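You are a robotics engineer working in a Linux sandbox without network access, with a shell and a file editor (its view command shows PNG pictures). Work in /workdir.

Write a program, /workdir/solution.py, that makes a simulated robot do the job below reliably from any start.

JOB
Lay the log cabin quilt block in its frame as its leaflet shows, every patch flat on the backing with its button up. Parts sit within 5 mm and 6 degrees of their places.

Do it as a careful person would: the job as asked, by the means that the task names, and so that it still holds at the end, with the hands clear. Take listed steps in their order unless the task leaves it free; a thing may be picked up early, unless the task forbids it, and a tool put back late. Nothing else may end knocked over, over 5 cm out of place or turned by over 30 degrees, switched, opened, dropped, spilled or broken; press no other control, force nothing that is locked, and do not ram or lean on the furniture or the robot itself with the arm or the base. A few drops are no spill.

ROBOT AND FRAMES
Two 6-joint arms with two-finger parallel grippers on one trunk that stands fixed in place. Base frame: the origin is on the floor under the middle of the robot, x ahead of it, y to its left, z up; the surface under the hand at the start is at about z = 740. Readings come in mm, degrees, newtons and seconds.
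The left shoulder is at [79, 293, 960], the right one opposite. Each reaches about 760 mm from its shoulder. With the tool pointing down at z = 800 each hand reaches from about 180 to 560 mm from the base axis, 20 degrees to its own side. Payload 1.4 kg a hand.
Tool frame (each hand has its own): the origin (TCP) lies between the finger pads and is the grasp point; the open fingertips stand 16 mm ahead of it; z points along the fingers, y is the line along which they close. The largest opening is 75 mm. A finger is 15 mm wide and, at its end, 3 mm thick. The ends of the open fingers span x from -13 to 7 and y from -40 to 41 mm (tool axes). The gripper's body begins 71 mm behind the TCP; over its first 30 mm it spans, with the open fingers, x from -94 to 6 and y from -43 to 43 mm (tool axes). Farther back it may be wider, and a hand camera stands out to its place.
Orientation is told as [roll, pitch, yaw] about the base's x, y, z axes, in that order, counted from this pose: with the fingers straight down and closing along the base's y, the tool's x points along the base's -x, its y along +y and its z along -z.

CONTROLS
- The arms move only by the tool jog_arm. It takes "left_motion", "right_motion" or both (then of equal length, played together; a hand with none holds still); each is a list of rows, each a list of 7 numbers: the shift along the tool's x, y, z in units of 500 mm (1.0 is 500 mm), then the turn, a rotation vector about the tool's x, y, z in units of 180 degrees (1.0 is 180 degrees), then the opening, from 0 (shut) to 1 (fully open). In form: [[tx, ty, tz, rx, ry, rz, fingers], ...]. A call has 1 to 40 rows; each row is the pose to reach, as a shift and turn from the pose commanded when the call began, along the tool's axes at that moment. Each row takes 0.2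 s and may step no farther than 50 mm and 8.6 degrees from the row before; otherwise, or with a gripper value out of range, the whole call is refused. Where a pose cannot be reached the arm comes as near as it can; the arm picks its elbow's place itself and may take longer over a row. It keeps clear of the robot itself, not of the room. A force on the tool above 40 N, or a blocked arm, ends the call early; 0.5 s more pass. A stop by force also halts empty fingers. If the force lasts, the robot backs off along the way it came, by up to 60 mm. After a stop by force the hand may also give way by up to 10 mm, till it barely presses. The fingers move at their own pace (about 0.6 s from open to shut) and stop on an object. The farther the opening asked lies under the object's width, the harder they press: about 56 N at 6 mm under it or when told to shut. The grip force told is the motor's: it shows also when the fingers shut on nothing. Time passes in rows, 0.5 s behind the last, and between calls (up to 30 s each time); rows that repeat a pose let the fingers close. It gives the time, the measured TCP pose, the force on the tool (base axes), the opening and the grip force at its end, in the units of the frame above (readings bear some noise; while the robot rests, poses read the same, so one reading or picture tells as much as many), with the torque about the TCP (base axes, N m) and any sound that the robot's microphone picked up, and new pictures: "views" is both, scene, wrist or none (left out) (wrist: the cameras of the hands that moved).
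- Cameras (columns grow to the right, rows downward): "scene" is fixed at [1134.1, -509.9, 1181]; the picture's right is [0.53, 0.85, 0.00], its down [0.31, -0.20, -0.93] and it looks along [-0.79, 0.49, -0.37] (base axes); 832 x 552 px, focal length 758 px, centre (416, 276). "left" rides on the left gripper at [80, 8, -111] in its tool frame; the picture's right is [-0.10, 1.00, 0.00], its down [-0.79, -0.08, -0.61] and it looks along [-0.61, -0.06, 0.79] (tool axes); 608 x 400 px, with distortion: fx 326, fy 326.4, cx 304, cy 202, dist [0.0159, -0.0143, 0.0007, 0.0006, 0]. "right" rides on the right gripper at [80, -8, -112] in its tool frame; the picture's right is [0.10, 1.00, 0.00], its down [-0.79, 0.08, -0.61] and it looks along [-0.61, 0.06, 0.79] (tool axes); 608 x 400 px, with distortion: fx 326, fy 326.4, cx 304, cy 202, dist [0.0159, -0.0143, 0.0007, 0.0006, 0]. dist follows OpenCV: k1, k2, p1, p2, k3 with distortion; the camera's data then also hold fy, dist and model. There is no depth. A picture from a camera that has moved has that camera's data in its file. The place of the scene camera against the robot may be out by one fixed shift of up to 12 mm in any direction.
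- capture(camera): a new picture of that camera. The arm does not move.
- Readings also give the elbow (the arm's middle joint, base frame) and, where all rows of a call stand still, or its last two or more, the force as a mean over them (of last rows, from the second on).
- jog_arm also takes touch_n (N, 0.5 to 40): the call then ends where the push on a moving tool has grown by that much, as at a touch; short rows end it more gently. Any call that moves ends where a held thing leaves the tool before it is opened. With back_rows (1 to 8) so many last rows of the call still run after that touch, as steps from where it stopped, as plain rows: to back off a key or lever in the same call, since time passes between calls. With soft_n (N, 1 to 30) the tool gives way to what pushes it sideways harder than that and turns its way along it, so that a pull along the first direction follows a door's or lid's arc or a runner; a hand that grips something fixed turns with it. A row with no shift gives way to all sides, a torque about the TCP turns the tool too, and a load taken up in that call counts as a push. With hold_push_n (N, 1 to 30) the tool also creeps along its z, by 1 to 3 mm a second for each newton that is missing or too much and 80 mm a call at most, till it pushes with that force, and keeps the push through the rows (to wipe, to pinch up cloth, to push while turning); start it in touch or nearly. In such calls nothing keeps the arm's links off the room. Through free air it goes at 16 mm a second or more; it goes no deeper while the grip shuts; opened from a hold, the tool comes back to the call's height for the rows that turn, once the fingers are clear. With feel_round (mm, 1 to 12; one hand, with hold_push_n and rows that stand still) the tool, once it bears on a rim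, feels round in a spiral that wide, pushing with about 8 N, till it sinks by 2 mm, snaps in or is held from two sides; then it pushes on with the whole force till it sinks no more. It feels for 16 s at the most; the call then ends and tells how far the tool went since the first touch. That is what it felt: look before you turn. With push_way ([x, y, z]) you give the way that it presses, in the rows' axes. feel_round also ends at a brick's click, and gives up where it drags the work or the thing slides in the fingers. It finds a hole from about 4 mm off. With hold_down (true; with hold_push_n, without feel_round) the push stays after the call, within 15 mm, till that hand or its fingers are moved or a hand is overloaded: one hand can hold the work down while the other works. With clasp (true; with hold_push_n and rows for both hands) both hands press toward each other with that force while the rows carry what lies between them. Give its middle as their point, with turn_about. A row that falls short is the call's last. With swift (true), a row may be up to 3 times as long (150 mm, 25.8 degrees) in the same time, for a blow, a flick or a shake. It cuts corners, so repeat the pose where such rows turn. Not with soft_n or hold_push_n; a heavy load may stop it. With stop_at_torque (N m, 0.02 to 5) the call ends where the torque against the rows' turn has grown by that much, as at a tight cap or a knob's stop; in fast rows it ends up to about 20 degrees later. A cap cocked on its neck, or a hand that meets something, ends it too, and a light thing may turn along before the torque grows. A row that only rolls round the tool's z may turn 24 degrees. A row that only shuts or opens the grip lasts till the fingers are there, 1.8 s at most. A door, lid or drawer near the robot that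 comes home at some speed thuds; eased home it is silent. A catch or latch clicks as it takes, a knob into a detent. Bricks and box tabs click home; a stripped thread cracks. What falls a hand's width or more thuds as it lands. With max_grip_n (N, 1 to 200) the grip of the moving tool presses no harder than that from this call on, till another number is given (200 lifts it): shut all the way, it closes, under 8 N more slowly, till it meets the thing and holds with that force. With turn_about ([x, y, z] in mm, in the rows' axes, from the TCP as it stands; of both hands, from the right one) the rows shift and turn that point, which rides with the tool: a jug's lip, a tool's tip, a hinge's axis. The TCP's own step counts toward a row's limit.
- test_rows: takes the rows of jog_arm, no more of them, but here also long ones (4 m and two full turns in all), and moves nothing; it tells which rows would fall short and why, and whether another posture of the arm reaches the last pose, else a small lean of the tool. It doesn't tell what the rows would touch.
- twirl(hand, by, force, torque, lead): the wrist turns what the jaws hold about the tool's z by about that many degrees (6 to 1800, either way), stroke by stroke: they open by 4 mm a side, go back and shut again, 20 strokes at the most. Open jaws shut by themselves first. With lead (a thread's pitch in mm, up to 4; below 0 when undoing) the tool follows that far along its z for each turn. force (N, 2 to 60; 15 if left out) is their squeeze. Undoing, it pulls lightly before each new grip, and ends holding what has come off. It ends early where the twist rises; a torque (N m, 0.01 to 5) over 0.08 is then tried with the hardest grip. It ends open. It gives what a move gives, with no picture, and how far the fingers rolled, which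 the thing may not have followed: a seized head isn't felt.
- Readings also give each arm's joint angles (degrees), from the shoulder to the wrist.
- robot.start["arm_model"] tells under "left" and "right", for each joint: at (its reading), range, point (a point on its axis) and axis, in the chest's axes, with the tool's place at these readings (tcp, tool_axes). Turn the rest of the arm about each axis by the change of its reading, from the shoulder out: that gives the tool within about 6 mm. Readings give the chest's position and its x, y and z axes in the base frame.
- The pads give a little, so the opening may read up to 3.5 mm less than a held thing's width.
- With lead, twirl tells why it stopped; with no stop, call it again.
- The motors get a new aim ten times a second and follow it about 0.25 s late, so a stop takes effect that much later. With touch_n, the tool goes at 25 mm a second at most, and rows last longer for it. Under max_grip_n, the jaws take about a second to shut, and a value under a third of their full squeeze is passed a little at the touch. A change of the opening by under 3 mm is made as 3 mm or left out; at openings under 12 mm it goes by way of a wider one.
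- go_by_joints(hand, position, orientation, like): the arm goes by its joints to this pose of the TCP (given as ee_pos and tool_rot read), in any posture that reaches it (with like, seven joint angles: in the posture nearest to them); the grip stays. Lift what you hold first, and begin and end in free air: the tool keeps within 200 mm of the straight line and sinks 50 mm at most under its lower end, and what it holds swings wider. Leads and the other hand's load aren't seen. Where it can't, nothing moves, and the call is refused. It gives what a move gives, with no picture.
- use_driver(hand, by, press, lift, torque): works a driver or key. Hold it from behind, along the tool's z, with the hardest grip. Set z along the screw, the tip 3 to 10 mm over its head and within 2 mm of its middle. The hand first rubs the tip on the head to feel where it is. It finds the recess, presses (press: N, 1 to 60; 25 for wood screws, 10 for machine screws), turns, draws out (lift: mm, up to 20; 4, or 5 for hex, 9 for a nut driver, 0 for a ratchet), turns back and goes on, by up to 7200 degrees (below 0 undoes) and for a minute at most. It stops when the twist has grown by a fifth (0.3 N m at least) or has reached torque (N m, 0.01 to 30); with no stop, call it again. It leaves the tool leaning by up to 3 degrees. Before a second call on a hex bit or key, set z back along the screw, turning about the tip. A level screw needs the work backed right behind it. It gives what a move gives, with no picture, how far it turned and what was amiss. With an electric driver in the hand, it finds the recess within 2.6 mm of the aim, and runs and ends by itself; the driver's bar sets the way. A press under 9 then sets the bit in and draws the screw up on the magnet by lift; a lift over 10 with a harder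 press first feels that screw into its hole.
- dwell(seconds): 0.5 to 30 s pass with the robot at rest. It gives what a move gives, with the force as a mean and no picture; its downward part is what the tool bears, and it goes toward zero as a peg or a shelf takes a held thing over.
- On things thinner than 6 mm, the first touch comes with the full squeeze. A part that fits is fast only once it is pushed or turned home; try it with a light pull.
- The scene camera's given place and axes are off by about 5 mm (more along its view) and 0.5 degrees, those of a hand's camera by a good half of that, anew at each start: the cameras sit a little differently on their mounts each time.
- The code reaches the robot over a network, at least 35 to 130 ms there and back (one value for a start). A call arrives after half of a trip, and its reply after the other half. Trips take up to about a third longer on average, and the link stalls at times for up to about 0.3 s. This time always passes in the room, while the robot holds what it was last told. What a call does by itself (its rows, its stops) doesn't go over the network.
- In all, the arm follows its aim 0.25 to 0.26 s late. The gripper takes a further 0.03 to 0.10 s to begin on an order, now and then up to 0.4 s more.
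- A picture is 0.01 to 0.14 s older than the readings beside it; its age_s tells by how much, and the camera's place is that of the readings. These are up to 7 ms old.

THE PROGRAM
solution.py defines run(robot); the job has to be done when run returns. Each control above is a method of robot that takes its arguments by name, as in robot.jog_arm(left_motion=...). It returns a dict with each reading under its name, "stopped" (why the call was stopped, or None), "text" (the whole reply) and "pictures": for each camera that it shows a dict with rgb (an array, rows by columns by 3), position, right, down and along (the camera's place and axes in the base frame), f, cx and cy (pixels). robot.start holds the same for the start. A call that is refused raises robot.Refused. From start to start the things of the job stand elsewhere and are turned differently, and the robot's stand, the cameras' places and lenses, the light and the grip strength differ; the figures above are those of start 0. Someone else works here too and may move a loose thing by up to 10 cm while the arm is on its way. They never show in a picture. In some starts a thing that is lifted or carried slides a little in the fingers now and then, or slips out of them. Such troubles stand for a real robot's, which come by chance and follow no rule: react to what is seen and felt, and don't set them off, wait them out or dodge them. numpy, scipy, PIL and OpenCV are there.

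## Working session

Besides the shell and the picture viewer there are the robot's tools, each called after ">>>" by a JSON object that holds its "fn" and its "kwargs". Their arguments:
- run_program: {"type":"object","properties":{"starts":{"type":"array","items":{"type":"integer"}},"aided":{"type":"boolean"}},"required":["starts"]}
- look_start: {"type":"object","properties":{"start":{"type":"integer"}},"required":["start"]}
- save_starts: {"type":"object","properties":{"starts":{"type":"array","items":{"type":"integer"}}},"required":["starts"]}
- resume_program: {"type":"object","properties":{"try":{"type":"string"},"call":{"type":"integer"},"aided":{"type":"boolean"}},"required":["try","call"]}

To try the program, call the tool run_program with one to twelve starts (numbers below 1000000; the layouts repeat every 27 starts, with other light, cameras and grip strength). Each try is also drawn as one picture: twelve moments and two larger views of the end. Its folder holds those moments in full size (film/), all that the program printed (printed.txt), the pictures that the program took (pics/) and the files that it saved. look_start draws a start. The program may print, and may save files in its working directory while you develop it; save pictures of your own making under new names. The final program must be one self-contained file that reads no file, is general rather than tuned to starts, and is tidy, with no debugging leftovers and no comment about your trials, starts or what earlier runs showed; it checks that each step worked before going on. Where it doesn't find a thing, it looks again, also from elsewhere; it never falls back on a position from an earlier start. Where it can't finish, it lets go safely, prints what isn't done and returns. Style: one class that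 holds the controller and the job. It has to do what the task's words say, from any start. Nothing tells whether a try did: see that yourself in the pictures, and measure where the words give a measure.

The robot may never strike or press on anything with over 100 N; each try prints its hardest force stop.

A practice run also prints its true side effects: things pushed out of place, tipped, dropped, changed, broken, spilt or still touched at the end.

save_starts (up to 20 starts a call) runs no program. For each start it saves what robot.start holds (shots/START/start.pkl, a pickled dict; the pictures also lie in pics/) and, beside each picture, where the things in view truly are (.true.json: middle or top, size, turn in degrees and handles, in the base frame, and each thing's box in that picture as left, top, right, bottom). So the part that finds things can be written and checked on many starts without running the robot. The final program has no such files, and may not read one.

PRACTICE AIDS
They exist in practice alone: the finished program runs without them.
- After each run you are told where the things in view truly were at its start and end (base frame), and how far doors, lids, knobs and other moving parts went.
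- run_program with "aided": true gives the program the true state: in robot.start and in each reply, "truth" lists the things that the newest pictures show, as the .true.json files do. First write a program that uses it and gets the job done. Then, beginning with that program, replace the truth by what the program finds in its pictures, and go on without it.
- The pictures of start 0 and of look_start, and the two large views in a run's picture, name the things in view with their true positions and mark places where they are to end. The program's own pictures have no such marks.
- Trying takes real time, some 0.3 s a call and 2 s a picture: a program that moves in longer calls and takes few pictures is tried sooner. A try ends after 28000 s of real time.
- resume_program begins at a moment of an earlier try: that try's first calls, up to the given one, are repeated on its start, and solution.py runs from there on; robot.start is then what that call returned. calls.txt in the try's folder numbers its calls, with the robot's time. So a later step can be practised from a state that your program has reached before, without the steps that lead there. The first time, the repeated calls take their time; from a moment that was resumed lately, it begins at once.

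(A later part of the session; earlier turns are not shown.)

```bash
cd /workdir && cat dev/part2.py
```

```text
    # ---- Keeping the map

    @staticmethod
    def uncertainty(view, sighting):
        """How far in mm a thing may seem to have moved since the sighting, a (hand, reading) pair."""
        if sighting is None or sighting[0] is not view.hand:
            return 30.0
        distance, angle = gap(sighting[1], view.reading)
        return min(30.0, 3 + 0.08 * distance + 0.15 * angle)

    @staticmethod
    def overlooks(view, pose, distance, slant):
        """Whether the camera is this near to the pose and sees it at no flatter a slant."""
        eye = view.camera[:3, 3] - pose[:3, 3]
        return norm(eye) < distance and norm(eye[:2]) < slant * eye[2]

    def in_view(self, view, patch, pose, free, slant):
        return (self.overlooks(view, pose, 330, slant)
                and self.sample(view, carry(pose, lattice(patch.half, WIDTH / 2, 5)), free)[1].mean() > 0.3)

    def track_load(self, view):
        """Measure how the carried patch sits in the fingers; it may have slid down in them."""
        hand, patch = view.hand, view.hand.load
        held, fits = view.camera @ inv(hand.mount) @ hand.grip, []
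        spread = (2, 2, 2, 4, 4, 4) if patch.length > PITCH else (2, 2, 0.5, 0.5, 0.5, 1.5)
        for reach, drop in ((0, 0), (4, 0), (6, 4), (8, 8)):
            guess = self.match_patch(view, patch, held @ planar(z=-drop), view.free, reach, 5)[1] if reach else held
            item = self.make_item(patch, guess, view.free, spread=spread)
            self.fit(view, [item], (3, 2, 1.5, 1, 1))
            fits.append((item.score - 0.012 * gap(held, item.pose)[0], item))
            if item.score > 0.75:
                break
        score, item = max(fits, key=lambda fit: fit[0])
        if score > 0.55:
            hand.grip = hand.mount @ item.in_camera
        return score > 0.55

    def in_frame(self):
        return [patch for patch in self.patches if patch.in_frame is not None]

    def track_frame(self, view, free, wanted):
        """The frame's pose in this view, if it shows, and its rim, if enough of that shows to be measured."""
        def measure(pose):
            beside = free & self.without(view, [(patch, pose @ patch.in_frame) for patch in self.in_frame()], 2.5)
            return self.confirm(view, self.make_item(self.frame, pose, beside))

        frame, rough, rim = self.frame, None, None
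        if frame.pose is not None and self.overlooks(view, frame.pose, 400, 5 if wanted else 1.6):
            score, pose = self.match_block(view, free, max(8, int(self.uncertainty(view, frame.seen))))
            rough, rim = (pose, measure(pose)) if score > 0.7 else (None, None)
        if wanted and rough is None:
            guesses = self.frame_guesses(self.overhead(view, TABLE + BACKING))
            if frame.pose is not None:
                turns = [90 * round((heading(frame.pose) - heading(guess)) / 90) for guess in guesses]
                guesses = [guess @ planar(yaw=turn) for guess, turn in zip(guesses, turns)] + [frame.pose]
            rim = self.best_of(map(measure, guesses))
        return rim.pose if rim else rough, rim

    def frame_from(self, anchors):
        """The frame's pose as the patches that lie in it give it."""
        inside, outside = (np.concatenate([self.footprint(item.thing, pose(item)) for item in anchors]) @ (1, 1j)
                           for pose in (lambda item: item.thing.in_frame, lambda item: item.pose))
        turn = np.angle(np.vdot(inside - inside.mean(), outside - outside.mean()))
        place = outside.mean() - inside.mean() * np.exp(1j * turn)
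        return planar(place.real, place.imag, TABLE + BACKING, np.degrees(turn))

    def track_patch(self, view, patch, guess, free, reach, alone):
        score, pose = self.match_patch(view, patch, guess, free, int(reach), 2, alone)
        item = self.make_item(patch, pose, free, alone)
        item.prior = level(pose, patch.pose[2, 3])
        return self.confirm(view, item) if score > 0.3 else None

    def follow_patch(self, view, patch, free, block, sought):
        """The patch, if it lies flat where the map has it; block is the frame's pose in this view."""
        reach = self.uncertainty(view, patch.seen)
        if patch.pose is None or not self.lies_flat(patch, patch.pose):
            return None
        if patch.in_frame is not None:
            slant = 2.2 if patch.length > PITCH else SQUARE_SLANT
            shows = block is not None and self.in_view(view, patch, block @ patch.in_frame, free, slant)
            return self.track_patch(view, patch, block @ patch.in_frame, free, 7, False) if shows else None
        if not self.in_view(view, patch, patch.pose, free, 5 if sought else 1.4):
            return None
        items = [self.track_patch(view, patch, patch.pose, free, reach, True)] if reach < 9 else []
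        for height in (0, 5, -5, 10) if sought else (0,) * (not any(items)):
            items.append(self.search_patch(view, patch, free, [raised(patch.pose, height)], max(int(reach), 12)))
            if any(item and item.score > 0.88 for item in items):
                break
        return self.best_of(items)

    def guess_places(self, view, patch):
        view.ground = view.ground or self.overhead(view, TABLE + THICK / 2)
        return [self.laid_flat(guess) for guess in self.patch_guesses(view.ground, patch)]

    def fit_flat(self, view, items, rims):
        """Correct the hand's error by the rims and by those patches that agree on one level; gives the latter."""
        def rise(item):
            outline = carry(inv(item.in_camera) @ item.freed.in_camera, corners(item.thing.half, WIDTH / 2))
            caution = 1.5 if item.alone or item.thing.length > PITCH else 2.5 / max(item.share, 0.1)
            return outline[:, 2].max() / (4.5 + caution * norm(self.vagueness(view, item)[:, 2]))

        for item in items:
            item.freed = self.make_item(item.thing, item.pose, item.free, item.alone, ASKEW)
            self.fit(view, [item.freed], (2, 1.5, 1, 1))
        while items or rims:
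            change, doubt = self.fit(view, items + rims, (1.5, 1, 1))
            highest = max(items, key=rise, default=None)
            if highest is None or rise(highest) < 1:
                view.hand.error, view.hand.doubt = view.hand.error + change, doubt
                self.develop(view)
                break
            items = [item for item in items if item is not highest]
        return items

    def observe(self, view, wanted=()):
        """Bring the map up to date from a view, searching all of it for the wanted things; gives the things seen."""
        hand, frame = view.hand, self.frame
        drift = (self.uncertainty(view, hand.looked) - 2) / 28
        hand.doubt = hand.doubt + np.diag(np.array([3.5, 0.8, 0.8]) ** 2) * drift
        hand.looked = (hand, view.reading)
        self.develop(view)
        seen, free, items = [], view.free, []
        if hand.load:
            seen += [hand.load] if self.track_load(view) else []
            free = self.without(view, [(hand.load, view.camera @ inv(hand.mount) @ hand.grip)])
        block, rim = self.track_frame(view, free, any(thing is frame or thing.in_frame is not None for thing in wanted))
        for patch in self.patches:
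            if patch is not hand.load:
                item = self.follow_patch(view, patch, free, block, patch in wanted)
                if patch in wanted and not item:
                    item = self.search_patch(view, patch, free, self.guess_places(view, patch))
                items += [item] if item else []
        anchors = [item for item in items if item.thing.in_frame is not None and item.thing.length > PITCH
                   and block is not None and gap(item.pose, block @ item.thing.in_frame)[0] < 15]
        # Under a carried patch little of the rim shows, and the strips already laid are the better guide.
        rims = [rim] if rim and not (hand.load and anchors) else []
        items = self.fit_flat(view, items, rims)
        if block is not None:
            pose = rim.pose if rims else self.frame_from(anchors) if anchors else block
            self.record(frame, level(pose, TABLE + BACKING), hand.looked)
        for item in items:
            self.record_patch(view, item.thing, level(item.pose, item.prior[2, 3]))
        seen += [item.thing for item in items] + [frame] * bool(rims or (hand.load and anchors))
        if len(wanted) == 1 and wanted[0] is not frame and wanted[0] not in seen:
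            patch = wanted[0]
            known = [] if patch.pose is None else [self.laid_flat(patch.pose)]
            item = self.search_askew(view, patch, free, known + self.guess_places(view, patch))
            if item:
                self.record_patch(view, patch, self.at_rest(view, patch, item.pose))
                seen.append(patch)
        return seen

    def at_rest(self, view, patch, pose):
        """A freely fitted pose, moved along the line of sight to lie flat unless the patch is clearly askew."""
        eye, flat = view.camera[:3, 3], self.laid_flat(pose)
        flat[:3, 3] = eye + (pose[:3, 3] - eye) * (flat[2, 3] - eye[2]) / (pose[2, 3] - eye[2])
        return flat if self.lies_flat(patch, pose) else pose

    def laid_flat(self, pose):
        return level(pose, self.floor_under(pose) + THICK)

    def lies_flat(self, patch, pose):
        return carry(pose, corners(patch.half, WIDTH / 2))[:, 2].max() < self.floor_under(pose) + THICK + 5

    def floor_under(self, pose):
        """The height of what a patch at this place lies on."""
        inside = self.frame.pose is not None and abs((inv(self.frame.pose) @ pose)[:2, 3]).max() < RIM_IN
        return TABLE + BACKING * inside

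    def record_patch(self, view, patch, pose):
        """Note a patch's measured pose. A laid square seen at a flat slant can only bear the map out, not better it."""
        if patch.length == PITCH and self.is_laid(patch) and not self.overlooks(view, pose, 330, SQUARE_SLANT):
            pose = patch.pose if self.lies_flat(patch, pose) and gap(patch.pose, pose)[0] < 8 else pose
        self.record(patch, pose, view.hand.looked)

    def record(self, thing, pose, sighting):
        """Note a thing's pose. Patches in the frame go with it; a print seen turned round is turned in the record."""
        if thing is self.frame:
            for patch in self.in_frame():
                patch.pose = pose @ patch.in_frame
        else:
            if thing.pose is not None:
                turn = thing.period * round((heading(thing.pose) - heading(pose)) / thing.period)
                pose, thing.print = pose @ planar(yaw=turn), np.ascontiguousarray(np.rot90(thing.print, turn // 90))
            thing.in_frame = inv(self.frame.pose) @ pose if self.floor_under(pose) > TABLE else None
        thing.pose, thing.seen = pose, sighting
        self.paint(self.bare, self.footprint(thing, margin=22), 1)

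    def map_table(self, view):
        """Add the bare table that this view shows to the map."""
        rows, columns = np.indices(MAP_SHAPE)
        points = np.dstack([MAP_CORNER + np.dstack([columns, rows]) * MAP_CELL, np.full(MAP_SHAPE, TABLE)])
        image, seen = self.sample(view, points)
        plain = (norm(chroma(image), axis=2) < 0.09) & (image[..., 1] > 0.35) & (seen > 0)
        plain &= (norm(points - view.camera[:3, 3], axis=2) < 520) & (points[..., 0] > TABLE_EDGE)
        self.bare |= cv2.morphologyEx(np.uint8(plain), cv2.MORPH_OPEN, np.ones((3, 3), np.uint8))

    def footprint(self, thing, pose=None, margin=0.0):
        outline = corners(thing.half + margin, thing.half_width + margin)
        return carry(thing.pose if pose is None else pose, outline)[:, :2]

    @staticmethod
    def paint(image, outline, value):
        cells = np.int32(np.round((outline - MAP_CORNER) / MAP_CELL))
        return cv2.fillConvexPoly(image, cv2.convexHull(cells), value)

    @staticmethod
    def overlap(outline, other):
        hulls = [cv2.convexHull(np.float32(points)) for points in (outline, other)]
        return cv2.intersectConvexConvex(*hulls)[0] > 0

    def open_table(self):
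        """The map of where things may be put or drawn, were the patches and the frame not there."""
        table = cv2.morphologyEx(self.bare, cv2.MORPH_CLOSE, np.ones((5, 5), np.uint8))
        table = cv2.erode(table, np.ones((9, 9), np.uint8))
        if self.leaflet is not None:
            foot = carry(self.leaflet @ planar(y=LEAFLET_DEPTH / 2), corners(LEAFLET_HALF + 25, LEAFLET_DEPTH / 2 + 25))
            self.paint(table, foot[:, :2], 0)
        return table

    # ---- Moving

    @staticmethod
    def posture(hand, poses):
        """For each tool pose, the elbow's place and how far, roughly in mm, the nearest joint is from its end."""
        side, down = poses[..., :3, 0], poses[..., :3, 2]
        wrist = poses[..., :3, :3] @ WRIST + poses[..., :3, 3] - hand.base
        radius = norm(wrist[..., :2], axis=-1)
        out, up = wrist * (1, 1, 0) / radius[..., None], np.array([0, 0, 1.0])
        pitch = np.arctan2((down * out).sum(-1), down[..., 2]) % (2 * np.pi)
        far, high = radius - 20 - WRIST_LINK * np.sin(pitch), wrist[..., 2] - WRIST_LINK * np.cos(pitch)
        span = np.hypot(far, high)
        bend = np.arccos(np.clip((span ** 2 - UPPER_ARM ** 2 - FOREARM ** 2) / (2 * UPPER_ARM * FOREARM), -1, 1))
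        lift = np.arctan2(far, high) - np.arctan2(FOREARM * np.sin(bend), UPPER_ARM + FOREARM * np.cos(bend))
        unrolled = np.cos(pitch)[..., None] * out - np.sin(pitch)[..., None] * up
        roll = np.arctan2((np.cross(unrolled, side) * down).sum(-1), (unrolled * side).sum(-1))
        elbow = hand.base + 20 * out + UPPER_ARM * (np.sin(lift)[..., None] * out + np.cos(lift)[..., None] * up)
        limits = [513 - span, radius - 90, 3 * (158 - np.degrees(bend)), 2 * (117 - abs(np.degrees(roll))),
                  4 * (87.5 - abs(np.degrees(pitch - lift - bend) - 13.8))]
        return elbow, np.min(limits, 0)

    def leaflet_distance(self, points):
        """How far these points are from the wedge that the leaflet's board and foot enclose."""
        x, y, z = np.moveaxis(carry(inv(self.leaflet), points), -1, 0)
        face = z * np.cos(np.radians(LEAFLET_SLOPE)) - y * np.sin(np.radians(LEAFLET_SLOPE))
        section = np.max([face, y - LEAFLET_DEPTH, z - LEAFLET_HEIGHT, 0 * x], 0)
        return np.hypot(section, np.maximum(abs(x) - LEAFLET_HALF, 0))

    def slack(self, hand, poses):
        """How far, roughly in mm, each tool pose is from a joint's end and from touching the leaflet or the trunk."""
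        (elbow, joints), balls = self.posture(hand, poses), HAND_BALLS
        if hand.load:
            ends = carry(hand.grip, [(sign * (hand.load.half - 12), 0, -6) for sign in (-1, 1)])
            balls = np.vstack([balls, np.column_stack([ends, (16, 16)])])
        middles = np.einsum("...ij,nj->...ni", poses[..., :3, :3], balls[:, :3]) + poses[..., None, :3, 3]
        x, y, z = np.moveaxis(middles - hand.base, -1, 0)
        plate = np.hypot(np.maximum(x - PLATE_FRONT, 0), np.maximum(abs(z + PLATE_DROP) - PLATE_HALF, 0))
        shoulder = norm([x, y, np.minimum(z + 60, 0)], axis=0) - SHOULDER
        limits = [joints, (np.minimum(plate, shoulder) - balls[:, 3]).min(-1) + self.daring / 2]
        for pose in hand.refused:
            limits.append(norm((poses - pose)[..., :3, :] * (50, 50, 50, 1), axis=(-2, -1)) - 15)
        if self.leaflet is not None:
            wrist = middles[..., 9:10, :]
            forearm = wrist + (elbow[..., None, :] - wrist) * [[0.25], [0.5], [0.75], [1]]
            room = self.leaflet_distance(np.concatenate([middles, forearm], -2)) - np.r_[balls[:, 3], 42, 42, 42, 50]
            limits.append(room.min(-1) - 15 + self.daring)
        return np.min(limits, 0)

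    @staticmethod
    def line(hand, start, end, stride=28.0):
        """Tool poses from start (left out) to end, a row apart, turning the way that the wrist can."""
        angles = []
        for pose in (start, end):
            euler = Rotation.from_matrix(pose[:3, :3] * (-1, 1, -1)).as_euler("xyz", degrees=True)
            bearing = np.degrees(np.arctan2(pose[1, 3] - hand.base[1], pose[0, 3] - hand.base[0]))
            angles.append(np.r_[euler[:2], bearing + wrap(euler[2] - bearing)])
        shift, turn = end[:3, 3] - start[:3, 3], angles[1] - angles[0]
        count = int(max(norm(shift) / stride, norm(turn) / min(6.0, stride / 2))) + 1
        shares = np.arange(1, count + 1)[:, None] / count
        turns = Rotation.from_euler("xyz", angles[0] + shares * turn, degrees=True).as_matrix()
        return rigid(turns * (-1, 1, -1), start[:3, 3] + shares * shift)

    def jog(self, hand, poses, opening=None, **options):
        """Command these poses, one a row; raises if the arm is stopped or falls short."""
        hand.asked = hand.asked if opening is None else opening
        poses, reply = list(poses), None
        while poses:
            rows, lag = [], gap(hand.command, hand.reading)[0]
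            for pose in poses[:40]:
                step = untwist(inv(hand.command) @ pose)
                if rows and norm(step[3:]) > 120:
                    break
                rows.append(np.r_[step[:3] / 500, step[3:] / 180, min(hand.asked / FULL_OPENING, 1.0)].tolist())
            reply = self.robot.jog_arm(**{hand.name + "_motion": rows}, **options)
            hand.command, poses = poses[len(rows) - 1], poses[len(rows):]
            self.read(hand, reply)
            if reply["stopped"] or "out of reach" in reply["text"]:
                aim, hand.command = hand.command, hand.reading
                self.check_grip(hand)
                hand.refused.append(aim)
                raise RuntimeError(f"the {hand.name} arm fell short ({reply['stopped'] or 'out of reach'})")
            if gap(hand.command, hand.reading)[0] > max(28, lag + 2):
                raise RuntimeError(f"the {hand.name} arm is held back")
        return reply

    @staticmethod
    def check_grip(hand):
        if hand.load and hand.opening < 8:
            raise RuntimeError(f"the {hand.load.name} slipped from the fingers")

    def set_fingers(self, hand, opening):
        self.jog(hand, [hand.command] * 4, opening)

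    def snapshot(self, hand):
        return self.make_view(self.jog(hand, [hand.command], views="wrist")["pictures"][hand.name], hand)

    def look(self, hand, *wanted):
        """Take a picture and update the map; tells whether all the wanted things were seen."""
        seen = self.observe(self.snapshot(hand), [thing for thing in wanted if thing is not hand.load])
        return all(thing in seen for thing in wanted)

    def travel(self, hand, goal, opening=None):
        """Take the hand to a pose in free air, up first and round the leaflet where need be."""
        for other in self.hands:
            if other is not hand and not other.parked:
                self.park(other)
        self.route(hand, self.corrected(hand, goal, -1), opening)

    def free_way(self, hand, first, last):
        """The straight legs of the shortest way between two poses that keeps clear of the leaflet and the trunk."""
        bearings = np.radians(np.array([-15, 15, 40, 65]) * -hand.side)
        tiers = [(CARRYING_HEIGHT + 10, 0)] + ([] if hand.load else [(930, 5), (1080, 35)])
        stops = [first, last, raised(first, last[2, 3] - first[2, 3])]
        stops += [tool_poses((*hand.base[:2] + radius * np.array([np.cos(bearing), np.sin(bearing)]), z),
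                             np.degrees(bearing), tilt)
                  for z, tilt in tiers for radius in (280, 380) for bearing in bearings]
        stops += [planar(x, -y * hand.side, z) @ end
                  for end in (first, last) for x, y in ((0, 80), (0, 160), (0, 240), (70, 240)) for z in (0, 60)]
        ends = np.array([first, last])
        tightest = self.slack(hand, ends) - 3

        def is_clear(leg):
            needed = (tightest + 0.1 * norm(leg[:, None, :3, 3] - ends[:, :3, 3], axis=2)).min(1)
            return (self.slack(hand, leg) >= np.minimum(needed, 12)).all()

        queue, reached = [(0, 0, 0, [])], set()
        while queue:
            cost, index, _, legs = heappop(queue)
            if index in reached or (legs and not is_clear(legs[-1])):
                continue
            if index == 1:
                return legs
            reached.add(index)
            for other in set(range(len(stops))) - reached:
                leg = self.line(hand, stops[index], stops[other])
                heappush(queue, (cost + len(leg) + 2 + 4 * (other != 1), other, index, legs + [leg]))
        hand.refused.append(last)
        raise RuntimeError(f"there is no free way for the {hand.name} hand")

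    def route(self, hand, goal, opening=None):
        """Go up to carrying height, across by a free way and down to the goal, which is given as it will read."""
        first, last = (raised(pose, max(0, CARRYING_HEIGHT - self.corrected(hand, pose)[2, 3]))
                       for pose in (hand.command, goal))
        legs = [self.line(hand, hand.command, first, 16), *self.free_way(hand, first, last),
                self.line(hand, last, goal, 16)]
        hand.parked, hand.drift = False, np.zeros(3)
        self.jog(hand, [pose for leg in legs for pose in (*leg, leg[-1])], opening)

    def back_off(self, hand):
        """Rise straight up, as the hand may stand close by the leaflet, leaning no more than the wrist needs."""
        poses = np.array([raised(hand.command, 45) @ twist(np.r_[0, 0, 0, 0, -tilt, 0]) for tilt in (0, 10, 20, 30)])
        self.jog(hand, self.line(hand, hand.command, poses[np.minimum(self.slack(hand, poses), 12).argmax()], 16))

    def park(self, hand):
        """Put the hand high up at its own side, out of the other one's way."""
        self.route(hand, tool_poses(hand.base + (300, 40 * hand.side, 130), 8.0 * hand.side, 35.0))
        hand.parked = True

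    def settle(self, hand, goal):
        """Bring the hand exactly to a nearby pose: a tremble that dies away frees the joints from their friction."""
        aim = planar(*-hand.drift) @ self.corrected(hand, goal, -1)
        axes = np.column_stack([self.arm_axes(hand, aim), (0, 0, 1)])
        phases = np.arange(20)[:, None] * 2 * np.pi / 5 + (0, 1, -np.pi / 2)
        tremble = np.cos(phases) * (2.5, 2.5, 5) * np.linspace(0.95, 0, 20)[:, None]
        self.jog(hand, [*self.line(hand, hand.command, aim, 10), *rigid(aim[:3, :3], aim[:3, 3] + tremble @ axes.T)])
        self.note_drift(hand)

    def note_drift(self, hand):
        """Note how far the hand rests beside its command; friction keeps it there on its way down."""
        across = self.arm_axes(hand, hand.command)[:, 1]
        hand.drift = across * (across @ (hand.reading - hand.command)[:3, 3])

    def lower(self, hand, goals, stride):
        """Lead the hand down through these poses, allowing for how it trails; it gives way to what it meets."""
        poses = [hand.command]
        for goal in goals:
            trail = self.arm_axes(hand, goal)[:, 0] * TRAIL_OUT + (0, 0, TRAIL_UP) + hand.drift
            poses += list(self.line(hand, poses[-1], planar(*-trail) @ self.corrected(hand, goal, -1), stride))
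            poses.append(poses[-1])
        self.jog(hand, poses[1:])

    def strain(self, hand, poses, margin):
        """A cost for tool poses that grows as they near their limits, and is endless within the margin.

        After a failure it has a random part, so that the next attempt is made in another way.
        """
        slack = self.slack(hand, self.corrected(hand, poses, -1))
        whim = self.chance.random(slack.shape) * self.failures / 2
        return np.where(slack > margin, np.exp(-np.maximum(slack, 0) / 25) + whim, np.inf)

    def view_from(self, hand, point, height, turn=0.0):
        """Take the camera to that height, with this point of the table in its clear field; tells whether it could."""
        bearing = np.degrees(np.arctan2(point[1] - hand.base[1], point[0] - hand.base[0]))
        yaws, tilts = (grid.ravel() for grid in np.meshgrid(np.arange(-120, 121, 10), np.arange(-25, 41, 5)))
        poses = tool_poses(np.zeros(3), bearing + yaws, tilts)
        rays = poses[:, :3, :3] @ (-0.47, 0, 0.88)
        cameras = (*point[:2], TABLE) + rays * height / rays[:, 2:]
        poses[:, :3, 3] = cameras - poses[:, :3, :3] @ hand.mount[:3, 3]
        costs = self.strain(hand, poses, 12) + ((tilts + 15) / 30) ** 2 + ((yaws - turn) / 70) ** 2
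        # From over the plate, the table's near edge is hidden.
        costs += (np.maximum(hand.base[0] + PLATE_FRONT + 20 - cameras[:, 0], 0) / 25) ** 2
        costs[poses[:, 2, 3] < CARRYING_HEIGHT] = np.inf
        if np.isfinite(costs.min()):
            with suppress(RuntimeError):
                self.travel(hand, poses[costs.argmin()], FULL_OPENING)
                return True
        return False
```

```bash
cd /workdir && sed -n 1,270p dev/part3.py
```

```text
    # ---- Looking for things

    def scene_view(self):
        return self.make_view(self.robot.capture(camera="scene")["pictures"]["scene"])

    def find_leaflet(self, views):
        """Note where the leaflet stands, if one of these views shows it; gives the pose of its face."""
        score, face = max(map(self.search_leaflet, views), key=lambda result: result[0])
        self.leaflet = level(face, face[2, 3]) @ planar(*-BOARD_MIDDLE) if score > 0.33 else None
        return face

    def nearest_hand(self, point):
        return min(self.hands, key=lambda hand: norm(hand.base[:2] - point[:2]))

    def survey(self):
        """Find the leaflet, calibrate the hands and map the table, the frame and the patches."""
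        pictures = self.robot.start["pictures"]
        first = {hand.name: self.make_view(pictures[hand.name], hand) for hand in self.hands}
        face = self.find_leaflet([self.make_view(pictures["scene"]), *first.values()])
        for hand in self.hands:
            self.back_off(hand)
        if self.leaflet is None:
            for hand in self.hands:
                self.park(hand)
            face = self.find_leaflet([self.scene_view(), *map(self.snapshot, self.hands)])
        self.leaflet_home = self.leaflet
        if self.leaflet_covers_work():
            self.lift_leaflet(face)
        for hand in self.hands:
            views = self.look_round(hand, 0)
            self.calibrate(hand, [first[hand.name]] + views)
            self.take_stock(views)
        for thing in self.things():
            if thing.pose is None:
                self.find(thing)

    def look_round(self, hand, turn):
        """Views of this hand's part of the table, with the camera turned by about so much."""
        points = [point for point in SURVEY if self.nearest_hand(point) is hand]
        return [self.snapshot(hand) for point in points if self.view_from(hand, point, 270, turn)]

    def take_stock(self, views):
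        for view in views:
            self.observe(view, [thing for thing in self.things() if thing.pose is None])
        for view in views:
            self.map_table(self.develop(view))

    def things(self):
        return [self.frame] + self.patches

    def find(self, thing):
        """Look for a thing where it was, then round about, then all over the table."""
        sweep = [(x, y) for x in (230, 370, 510, 650) for y in (-260, -90, 80, 250)]
        if thing.pose is None:
            spots = [(point, 230, turn) for turn in (40, -40) for point in sweep]
        else:
            place = thing.pose[:2, 3]
            spots = [(place, 250, 0), (place, 230, 60), (place, 230, -60)]
            spots += [(point, 230, 0) for point in sorted(sweep, key=lambda point: norm(point - place))]
        for point, height, turn in spots:
            for hand in sorted(self.hands, key=lambda hand: norm(hand.base[:2] - point) + 150 * hand.parked):
                if self.view_from(hand, point, height, turn):
                    if self.look(hand, thing):
                        return
                    break
        raise LookupError(f"the {thing.name} is nowhere to be seen")

    # ---- Planning

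    @staticmethod
    def grips(point, yaws, tilts):
        """Tool poses, in a thing's axes, whose fingertips hold an upright at this point and end level with it."""
        yaws, tilts = (grid.ravel() for grid in np.meshgrid(yaws, tilts))
        poses, lean = tool_poses(np.zeros(3), yaws, tilts), np.radians(tilts)
        pads = np.column_stack([np.clip(tilts / 10, -4, 4), 0 * lean - 1, 0 * lean + 11])
        poses[:, :3, 3] = point - np.einsum("nij,nj->ni", poses[:, :3, :3], pads)
        poses[:, 2, 3] = point[2] + 16 * np.cos(lean) + 7 * abs(np.sin(lean))
        return poses, yaws, tilts

    def reach_cost(self, hand, poses, margin):
        """The cost of coming down to these tool poses; a hand that leans far may set its camera on something."""
        *camera, radius = HAND_BALLS[-1]
        cameras, costs = poses[..., :3, :3] @ camera + poses[..., :3, 3], self.strain(hand, poses, margin)
        for thing in self.things():
            outside = abs(carry(inv(thing.pose), cameras)) - (thing.half, thing.half_width, THICK)
            costs = costs + 1.5 * (norm(np.maximum(outside, 0), axis=-1) < radius + 3)
        return costs + sum(self.strain(hand, over(poses, height), margin) for height in (18, HOVER)) / 2

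    def button_grips(self, hand, patch, margin):
        """The ways for the hand to take the patch by its button: tool poses in its axes, their tilts and costs."""
        grips, yaws, tilts = self.grips(np.array([0, 0, 1.0]), np.arange(0, 360, 10), np.r_[-35:51:5, 52.5, 55])
        costs = self.reach_cost(hand, patch.pose @ grips, margin) + (tilts / 22) ** 2
        costs += 0.3 * np.cos(np.radians(yaws)) ** 2 * (patch.length > 60)
        usable = np.isfinite(costs)
        return grips[usable], tilts[usable], costs[usable]

    def plan_lay(self, patch, margin):
        """The best (hand, grip, cell) to carry the patch straight into its cell, if there is any."""
        best = (np.inf, None)
        for hand in self.hands:
            grips, tilts, costs = self.button_grips(hand, patch, margin)
            upright = (tilts >= -10) & (tilts <= 20)
            grips, costs = grips[upright], costs[upright] + 0.4 * hand.parked
            for flip in range(0, 360, patch.period) if len(grips) else ():
                cell = patch.cell @ planar(yaw=flip)
                poses = [self.frame.pose @ pose @ grips for pose in self.way_in(patch, cell)]
                total = costs + self.reach_cost(hand, poses[0], margin) + self.strain(hand, poses[-1], margin)
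                if total.min() < best[0]:
                    best = (total.min(), (hand, grips[total.argmin()], cell))
        return best[1]

    def plan_aside(self, patch, place, keep_clear):
        """A (hand, grip, pose) that puts the patch on free table, from where it can be laid in a frame at place."""
        free = self.paint(self.open_table(), keep_clear, 0)
        for other in self.things():
            if other is not patch:
                self.paint(free, self.footprint(other, margin=6), 0)
        layers, options = self.layers(place, 25) or self.hands, []
        for yaw in range(0, patch.period, 30):
            outline = self.footprint(patch, planar(yaw=yaw), 12 - self.daring / 4) / MAP_CELL
            kernel = cv2.fillConvexPoly(np.zeros((51, 51), np.uint8), np.int32(np.round(outline + 25)), 1)
            cells = np.argwhere(cv2.erode(free, kernel, borderValue=0)[::4, ::4])[:, ::-1] * 4
            for point in MAP_CORNER + cells * MAP_CELL:
                reach = min(abs(norm(point - hand.base[:2]) - 380) for hand in layers)
                options.append((norm(point - patch.pose[:2, 3]) / 300 + (reach / 110) ** 4, *point, yaw))
        choices = {hand.name: self.button_grips(hand, patch, 6 - self.daring / 6) for hand in self.hands}
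        best, tried = (np.inf, None), 0
        for cost, x, y, yaw in sorted(options):
            if cost > best[0] or (tried > 60 and best[1]):
                break
            for hand in self.hands:
                grips, _, costs = choices[hand.name]
                if not len(grips) or norm((x, y) - hand.base[:2]) > 660 or x < 240 - self.daring:
                    continue
                tried += 1
                for flip in range(0, 360, patch.period):
                    pose = planar(x, y, TABLE + THICK, yaw + flip)
                    total = cost + costs + 0.4 * hand.parked + self.reach_cost(hand, pose @ grips, 15)
                    if total.min() < best[0]:
                        best = (total.min(), (hand, grips[total.argmin()], pose))
        return best[1]

    def layers(self, place, spare=0.0):
        """The hands that can lay every patch in a frame at this pose."""
        if place[0, 3] < 330 - spare:
            return []
        if self.leaflet_home is not None:
            x, y = (inv(self.leaflet_home) @ place)[:2, 3]
            if np.hypot(max(abs(x) - LEAFLET_HALF, 0), max(-y, y - LEAFLET_DEPTH, 0)) < 160 - spare:
                return []
        return [hand for hand in self.hands if 300 - spare < norm(place[:2, 3] - hand.base[:2]) < 468 + spare]

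    def plan_draw(self, place, margin):
        """The best (hand, grip) to draw the frame by its rim to this pose, if there is any."""
        middle, best = (RIM_IN + RIM_OUT) / 2, (np.inf, None)
        holds = [planar(yaw=turn) @ planar(along, side * middle)
                 for turn in range(0, 360, 90) for side in (-1, 1) for along in (-58, -30, 0)]
        leaning, _, tilts = self.grips(np.array([0, 0, 3.0]), [0], np.arange(0, 51, 5))
        grips, tilts = np.concatenate([hold @ leaning for hold in holds]), np.tile(tilts, len(holds))
        for hand in self.hands:
            costs = self.reach_cost(hand, self.frame.pose @ grips, margin) + (tilts / 28) ** 4 + 0.4 * hand.parked
            costs = costs + self.reach_cost(hand, place @ grips, 15)
            for index in np.argsort(costs)[:8]:
                way = self.line(hand, self.frame.pose @ grips[index], place @ grips[index])
                if costs[index] < best[0] and self.slack(hand, way).min() > 0:
                    best = (costs[index], (hand, grips[index]))
        return best[1]

    def corridor(self, place, margin):
        return np.vstack([self.footprint(self.frame, pose, margin) for pose in (self.frame.pose, place)])

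    def in_the_way(self, place, margin):
        """The loose patches that the frame would meet on its way to this pose."""
        shift = place[:2, 3] - self.frame.pose[:2, 3]
        ahead = self.corridor(place, margin) + margin * shift / (norm(shift) + 1e-9)
        loose = [patch for patch in self.patches if patch.in_frame is None]
        return [patch for patch in loose if self.overlap(self.footprint(patch), ahead)]

    def plan_place(self):
        """Where to draw the frame so that it can be filled and few patches have to be moved first."""
        frame, options = self.frame.pose, []
        table = self.paint(self.open_table(), self.footprint(self.frame, margin=12), 1)
        handy = {(hand.name, patch.name): (abs(self.button_grips(hand, patch, 15)[1]) <= 25).any()
                 for hand in self.hands for patch in self.patches}
        for x, y, turn in np.mgrid[330:600:15, -330:331:15, -30:31:15].reshape(3, -1).T:
            place = planar(x, y, frame[2, 3], heading(frame) + turn)
            layers = self.layers(place)
            if not layers or (self.paint(0 * table, self.corridor(place, 0), 1) > table).any():
                continue
            blocking = [patch.name for patch in self.in_the_way(place, 12)]
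            moves = sum(patch.name in blocking or not any(handy[hand.name, patch.name] for hand in layers)
                        for patch in self.patches if patch.in_frame is None)
            reach = min(norm(place[:2, 3] - hand.base[:2]) for hand in layers)
            cost = moves + reach / 70 + gap(frame, place)[0] / 250 + abs(turn) / 40
            options.append((cost + self.chance.random() * max(self.failures - 1, 0), x, y, turn))
        for margin in (8, -10):
            for _, x, y, turn in sorted(options)[:150]:
                place = planar(x, y, frame[2, 3], heading(frame) + turn)
                if self.plan_draw(place, margin):
                    return place
        return None

    def dare(self, task, planner, *arguments):
        """A planner's answer, with less and less room kept from the leaflet and the trunk till there is one.

        Where there is none, the map may lack some free table, so it is looked at afresh for the next attempt.
        """
        for self.daring in (0.0, 10.0, 20.0, 28.0):
            plan = planner(*arguments)
            if plan is not None:
                return plan
        self.daring = 0.0
        for hand in self.hands:
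            self.take_stock(self.look_round(hand, 45 * (-1) ** self.failures))
        raise RuntimeError(f"there is no way to {task}")

    # ---- Handling

    def expect(self, hand, thing):
        """Look at a thing that ought to be under the hand; if it is not, find it and give up this step."""
        if not self.look(hand, thing):
            self.lost = thing
            raise RuntimeError(f"the {thing.name} was not where expected")

    def approach(self, hand, thing, grip, opening, depth):
        """Come down over a thing, guided by the camera, to this depth below the grip."""
        def above(height):
            return thing.pose @ raised(grip, height)

        self.travel(hand, over(above(0), HOVER), opening)
        self.expect(hand, thing)
        for _ in range(4):
            goal = above(18)
            if self.slack(hand, self.corrected(hand, above(0), -1)) < -1:
                raise RuntimeError(f"the {thing.name} is out of this grip's reach")
            self.lower(hand, [raised(goal, max(0, (self.true_pose(hand) - goal)[2, 3] - 12)), goal], 12)
            if not self.look(hand, thing) or gap(goal, above(18))[0] < 3:
                break
        self.note_drift(hand)
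        self.lower(hand, [above(-depth)], 5)

    def shut_on(self, hand, thing):
        self.set_fingers(hand, 0.0)
        if not 8 < hand.opening < 19:
            self.lost = thing
            raise RuntimeError(f"the fingers missed the {thing.name}")

    def pick(self, hand, patch, grip):
        """Rest the fingertips on the patch, take it by its button and lift it."""
        self.approach(hand, patch, grip, BUTTON_OPENING, 4)
        self.shut_on(hand, patch)
        tool = self.true_pose(hand)
        hand.load, hand.origin = patch, patch.pose
        hand.grip = inv(tool) @ raised(patch.pose, (tool - patch.pose @ grip)[2, 3])
        hand.grip[1, 3] += -1 - carry(hand.grip, (0, 0, 5))[1]
        patch.in_frame = None
        self.rise(hand)
        self.check_load(hand, False)

    def rise(self, hand):
        low, high = (over(hand.reading, height) for height in (18, HOVER + 4))
        self.jog(hand, [*self.line(hand, hand.command, low, 14), *self.line(hand, low, high, 14)])

    def check_load(self, hand, over_frame=True):
        """Look at the carried patch and the frame under it; raises if either is gone."""
        wanted = [self.frame] * over_frame
        seen = hand.opening < 8 or self.look(hand, *wanted) or self.look(hand, *wanted)
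        self.check_grip(hand)
        if not seen:
```

```bash
cd /workdir && sed -n 271,530p dev/part3.py | cut -c1-200
```

```text
            self.lost = self.frame
            raise RuntimeError("the frame was not where expected")

    def relax(self, hand):
        """Stop pushing: command the pose that the hand has got to."""
        self.jog(hand, self.line(hand, hand.command, raised(hand.reading, -1), 5))

    def let_go(self, hand, opening=23.0):
        """Open the fingers with the hand at ease, and rise."""
        patch, hand.load = hand.load, None
        if patch:
            pose = self.true_pose(hand) @ hand.grip
            self.record(patch, self.laid_flat(pose), hand.looked)
        if gap(hand.command, hand.reading)[0] > 12 or not patch:
            self.relax(hand)
        self.set_fingers(hand, opening)
        self.rise(hand)

    def put_down(self, hand, pose):
        self.travel(hand, over(pose @ inv(hand.grip), HOVER))
        self.check_load(hand, False)
        self.lower(hand, [over(pose @ inv(hand.grip), height) for height in (18, -3)], 8)
        self.let_go(hand)

    def set_aside(self, patch, place, keep_clear):
        hand, grip, pose = self.dare(f"move the {patch.name} aside", self.plan_aside, patch, place, keep_clear)
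        self.pick(hand, patch, grip)
        self.put_down(hand, pose)
        self.expect(hand, patch)

    def bring_frame(self):
        """Clear a way for the frame and draw it within reach."""
        place = self.dare("draw the frame within reach", self.plan_place)
        for _ in self.patches:
            blocking = self.in_the_way(place, 10)
            if not blocking:
                break
            nearest = min(blocking, key=lambda patch: patch.pose[0, 3])
            self.set_aside(nearest, place, self.corridor(place, 22))
        hand, grip = self.dare("reach the frame's rim", lambda: self.plan_draw(place, 8) or self.plan_draw(place, -10))
        before = self.frame.pose
        self.approach(hand, self.frame, grip, 44.0, 0)
        self.shut_on(hand, self.frame)
        if gap(before, self.frame.pose)[0] > 35 and self.in_the_way(place, 0):
            raise RuntimeError("the frame is no longer where its way was cleared")
        goal = self.corrected(hand, place @ inv(self.frame.pose) @ self.true_pose(hand), -1)
        self.record(self.frame, place, None)
        self.jog(hand, self.line(hand, hand.command, goal, 12))
        self.let_go(hand, 44.0)
        self.lost = self.frame

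    @staticmethod
    def inward(cell):
        """The way, in the frame's axes, from a cell to the patches that are laid before it."""
        column, row = cell[:2, 3] / PITCH
        return -np.sign([column * (abs(column) > abs(row)), row * (abs(row) >= abs(column)), 0])

    @staticmethod
    def at_rim(cell):
        return abs(cell[:2, 3]).max() > 1.5 * PITCH

    def way_in(self, patch, cell, harder=0.0):
        """The poses, in the frame's axes, through which a patch goes into its cell: above, beside, against and in.

        It comes down a little outside and slides in against those laid before. One that goes next to the rim dips its
        inner edge, so that it pushes them together while its outer edge glides off the rim; harder adds mm to the push.
        """
        inward, at_rim = self.inward(cell), self.at_rim(cell)
        depths = [(carry(other.in_frame, corners(other.half, WIDTH / 2)) - cell[:3, 3]) @ inward
                  for other in self.patches if other.in_frame is not None and other is not patch]
        outside = np.clip(WIDTH / 2 - np.min(depths, initial=WIDTH / 2), 0, 8) + 4
        # An end that would meet the rim is kept off it; the next strip pushes it home.
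        along = cell[:3, 3] - inward * (cell[:3, 3] @ inward) - (0, 0, THICK)
        foot = cell[:3, 3] - (0, 0, THICK) - 2.2 * np.sign(along) * (patch.length == 4 * PITCH)
        dip = Rotation.from_rotvec(np.cross((0, 0, 1), inward) * 7 * at_rim, degrees=True).as_matrix()
        # The last two strips have the opposite rim behind what they push.
        push, height = (harder + (4.0 if inward.sum() > 0 else 1.2), RIM_TOP) if at_rim else (1.2, 6.0)
        stops = ((dip, -outside, THICK + 7), (dip, -outside, height), (dip, push, height), (np.eye(3), push, 0))
        return [rigid(turn @ cell[:3, :3], foot + inward * slide + (0, 0, up)) @ planar(z=THICK)
                for turn, slide, up in stops]

    def load_in_frame(self, hand):
        return inv(self.frame.pose) @ self.true_pose(hand) @ hand.grip

    def tool_for(self, hand, pose):
        """The tool pose that brings the carried patch to this pose in the frame's axes."""
        return self.frame.pose @ pose @ inv(hand.grip)

    def align(self, hand, pose):
        """Bring the carried patch to a pose in the frame's axes, guided by the camera."""
        for _ in range(4):
            goal, drift = self.tool_for(hand, pose), hand.drift
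            self.settle(hand, goal)
            self.check_load(hand)
            distance, angle = gap(goal @ hand.grip, self.frame.pose @ pose)
            if distance < 3 and angle < 2 and norm(hand.drift - drift) < 1.5:
                break

    def press(self, hand, poses):
        """Lead the carried patch through these poses in the frame's axes; tells whether it then lies on the backing."""
        self.lower(hand, [self.tool_for(hand, pose) for pose in poses], 2.5)
        hand.doubt = hand.doubt + np.diag([4.0, 0, 0])
        self.check_load(hand)
        ends = carry(self.load_in_frame(hand), corners(hand.load.half, 0))
        return ends[:, 2].max() < THICK + 6.8

    def lay(self, hand, patch, grip, cell):
        """Carry a patch to its cell and work it in; it is let go only once it lies on the backing."""
        self.pick(hand, patch, grip)
        aim = cell
        for harder in (0.0, 2.0, 4.0):
            self.travel(hand, self.tool_for(hand, raised(self.way_in(patch, aim)[0], 24)))
            self.check_load(hand)
            self.align(hand, self.way_in(patch, aim)[0])
            _, beside, against, home = self.way_in(patch, aim, harder)
            home = raised(home, -PRESS)
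            rocking = [planar(*self.inward(cell)) @ home @ twist(np.array([5, 0, 0, 0, 1.5, 0]) * sign)
                       for sign in (1, -1, 0)]
            if self.press(hand, [beside, against, home]) or (self.at_rim(cell) and self.press(hand, rocking)):
                return self.let_go(hand)
            # The next attempt allows for how far along its length the strip came down off its aim.
            miss = (inv(home) @ self.load_in_frame(hand))[0, 3] * self.at_rim(cell)
            aim = cell @ planar(x=-np.clip(0.8 * miss, -4, 4))
            self.relax(hand)
        raise RuntimeError(f"the {patch.name} does not go into its place")

    def inspect(self):
        """Measure the patches in the frame against its rim, and look from elsewhere for any that does not show."""
        self.find(self.frame)
        for patch in [patch for patch in self.in_frame() if patch.seen is not self.frame.seen]:
            self.find(patch)

    # ---- Holding the leaflet

    def leaflet_covers_work(self):
        """Whether the leaflet stands between the arms, where it covers things and leaves no room to work."""
        return self.leaflet is not None and all(abs(carry(self.leaflet, BOARD_MIDDLE)[:2]) < (600, 120))

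    def plan_lift(self, hand, face):
        """Tool poses, a row apart, that lift the leaflet by its top edge and swing it out about the shoulder."""
        edge = face @ twist(np.r_[0, norm(BOARD_MIDDLE), 0, -90, 0, 0])
        grip = min(edge @ tool_poses((0, 0, -28), (0, 180), 20), key=lambda pose: pose[0, 0])
        outward = self.arm_axes(hand, grip)[:, 0]
        lifted = planar(*outward * 20) @ raised(grip, 70)
        swings = [twist_about(hand.base, (0, 0, 0, 0, 0, angle * hand.side)) for angle in range(2, 77, 2)]
        return np.array([grip, *self.line(hand, grip, lifted, 8), *(swings @ lifted)])

    def lift_leaflet(self, face):
        """Have one hand hold the leaflet out at its side, which leaves the work to the other."""
        for _ in range(3):
            hand, stand = self.nearest_hand(carry(face, (0, norm(BOARD_MIDDLE), 0))), self.leaflet
            way = self.plan_lift(hand, face)
            self.park(hand)
            self.travel(hand, planar(*face[:3, 1] * 85) @ way[0], FULL_OPENING)
            self.jog(hand, [*self.line(hand, hand.command, way[0], 8), way[0]])
            self.holder = (hand, way)
            self.set_fingers(hand, 0.0)
            self.jog(hand, way)
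            face = self.find_leaflet([self.scene_view()])
            if not self.leaflet_covers_work():
                self.leaflet = level(way[-1] @ inv(way[0]) @ stand, TABLE)
                self.hands = [other for other in self.hands if other is not hand]
                return
            self.holder = None
        raise RuntimeError("the leaflet cannot be lifted off the work")

    def return_leaflet(self):
        """Swing the leaflet back, if it is held, and stand it where it stood."""
        if self.holder:
            (hand, way), self.holder, self.leaflet = self.holder, None, self.leaflet_home
            reached = norm(way[:, :3, 3] - hand.command[:3, 3], axis=1).argmin()
            self.jog(hand, [*way[reached::-1], *self.line(hand, way[0], raised(way[0], -25), 4)])
            self.let_go(hand, FULL_OPENING)
            self.jog(hand, self.line(hand, hand.command, hand.command @ planar(z=-50), 12))
            self.park(hand)
            self.find_leaflet([self.scene_view()])
            if not self.leaflet_covers_work():
                raise RuntimeError("the leaflet does not stand in its place again")

    # ---- The job

    def is_laid(self, patch):
        """Whether the patch lies flat at its cell; what little it is off is taken up as the frame fills."""
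        if patch.in_frame is None or not self.lies_flat(patch, patch.pose):
            return False
        off = inv(patch.cell) @ patch.in_frame
        return abs(off[:2, 3]).max() < 9 and abs(wrap(heading(off), patch.period)) < 9

    def step(self):
        """Do the next thing that the block needs; tells whether it is finished."""
        self.daring = 0.0
        if self.lost:
            self.find(self.lost)
            self.lost = None
        if self.in_frame():
            self.inspect()
        done = next((index for index, patch in enumerate(self.patches) if not self.is_laid(patch)), None)
        if done is None:
            return True
        askew = [patch for patch in self.patches if not self.lies_flat(patch, patch.pose)]
        if not askew and not self.layers(self.frame.pose, 25):
            self.bring_frame()
            return False
        strays = askew or [patch for patch in self.patches[done + 1:] if patch.in_frame is not None]
        patch = max(askew, key=lambda patch: patch.pose[2, 3]) if askew else (strays or [self.patches[done]])[-1]
        plan = not strays and (self.plan_lay(patch, 10) or self.plan_lay(patch, 3))
        if plan:
            self.lay(plan[0], patch, *plan[1:])
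        else:
            self.set_aside(patch, self.frame.pose, self.footprint(self.frame, margin=10))
        return False

    def recover(self):
        """After a step that failed: put back what a hand holds, and rise."""
        for hand in self.hands:
            if hand.load and hand.opening > 8:
                self.put_down(hand, hand.origin)
            elif hand.load or hand.reading[2, 3] < TABLE + THICK + 40:
                self.lost = hand.load or self.lost
                self.let_go(hand, BUTTON_OPENING)

    def fill_frame(self):
        """Take step after step, trying each one again till it has failed too often."""
        for _ in range(60):
            try:
                if self.failures:
                    self.recover()
                if self.step():
                    return
                self.failures = 0
            except (RuntimeError, self.robot.Refused) as trouble:
                self.failures += 1
                if self.failures > 7:
                    raise
                print(f"Trying again: {trouble}.")
        self.inspect()
        raise RuntimeError("the patches do not stay in their places")

    def withdraw(self):
        """Put down whatever is still held and take both hands clear."""
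        for action in (self.recover, *(partial(self.park, hand) for hand in self.hands), self.return_leaflet):
            try:
                action()
            except (RuntimeError, self.robot.Refused) as trouble:
                print(f"Not done: {trouble}.")

    def do_job(self):
        """Lay the block, or say what is left undone; either way the hands end empty and clear."""
        try:
            self.survey()
            self.fill_frame()
            print("The block is laid.")
        except Exception as trouble:
            missing = ", ".join(patch.name for patch in self.patches if not self.is_laid(patch))
            print(f"Not done: {trouble}. Not in place when last seen: {missing or 'no patch'}.")
        self.withdraw()


def run(robot):
    QuiltLayer(robot).do_job()
```

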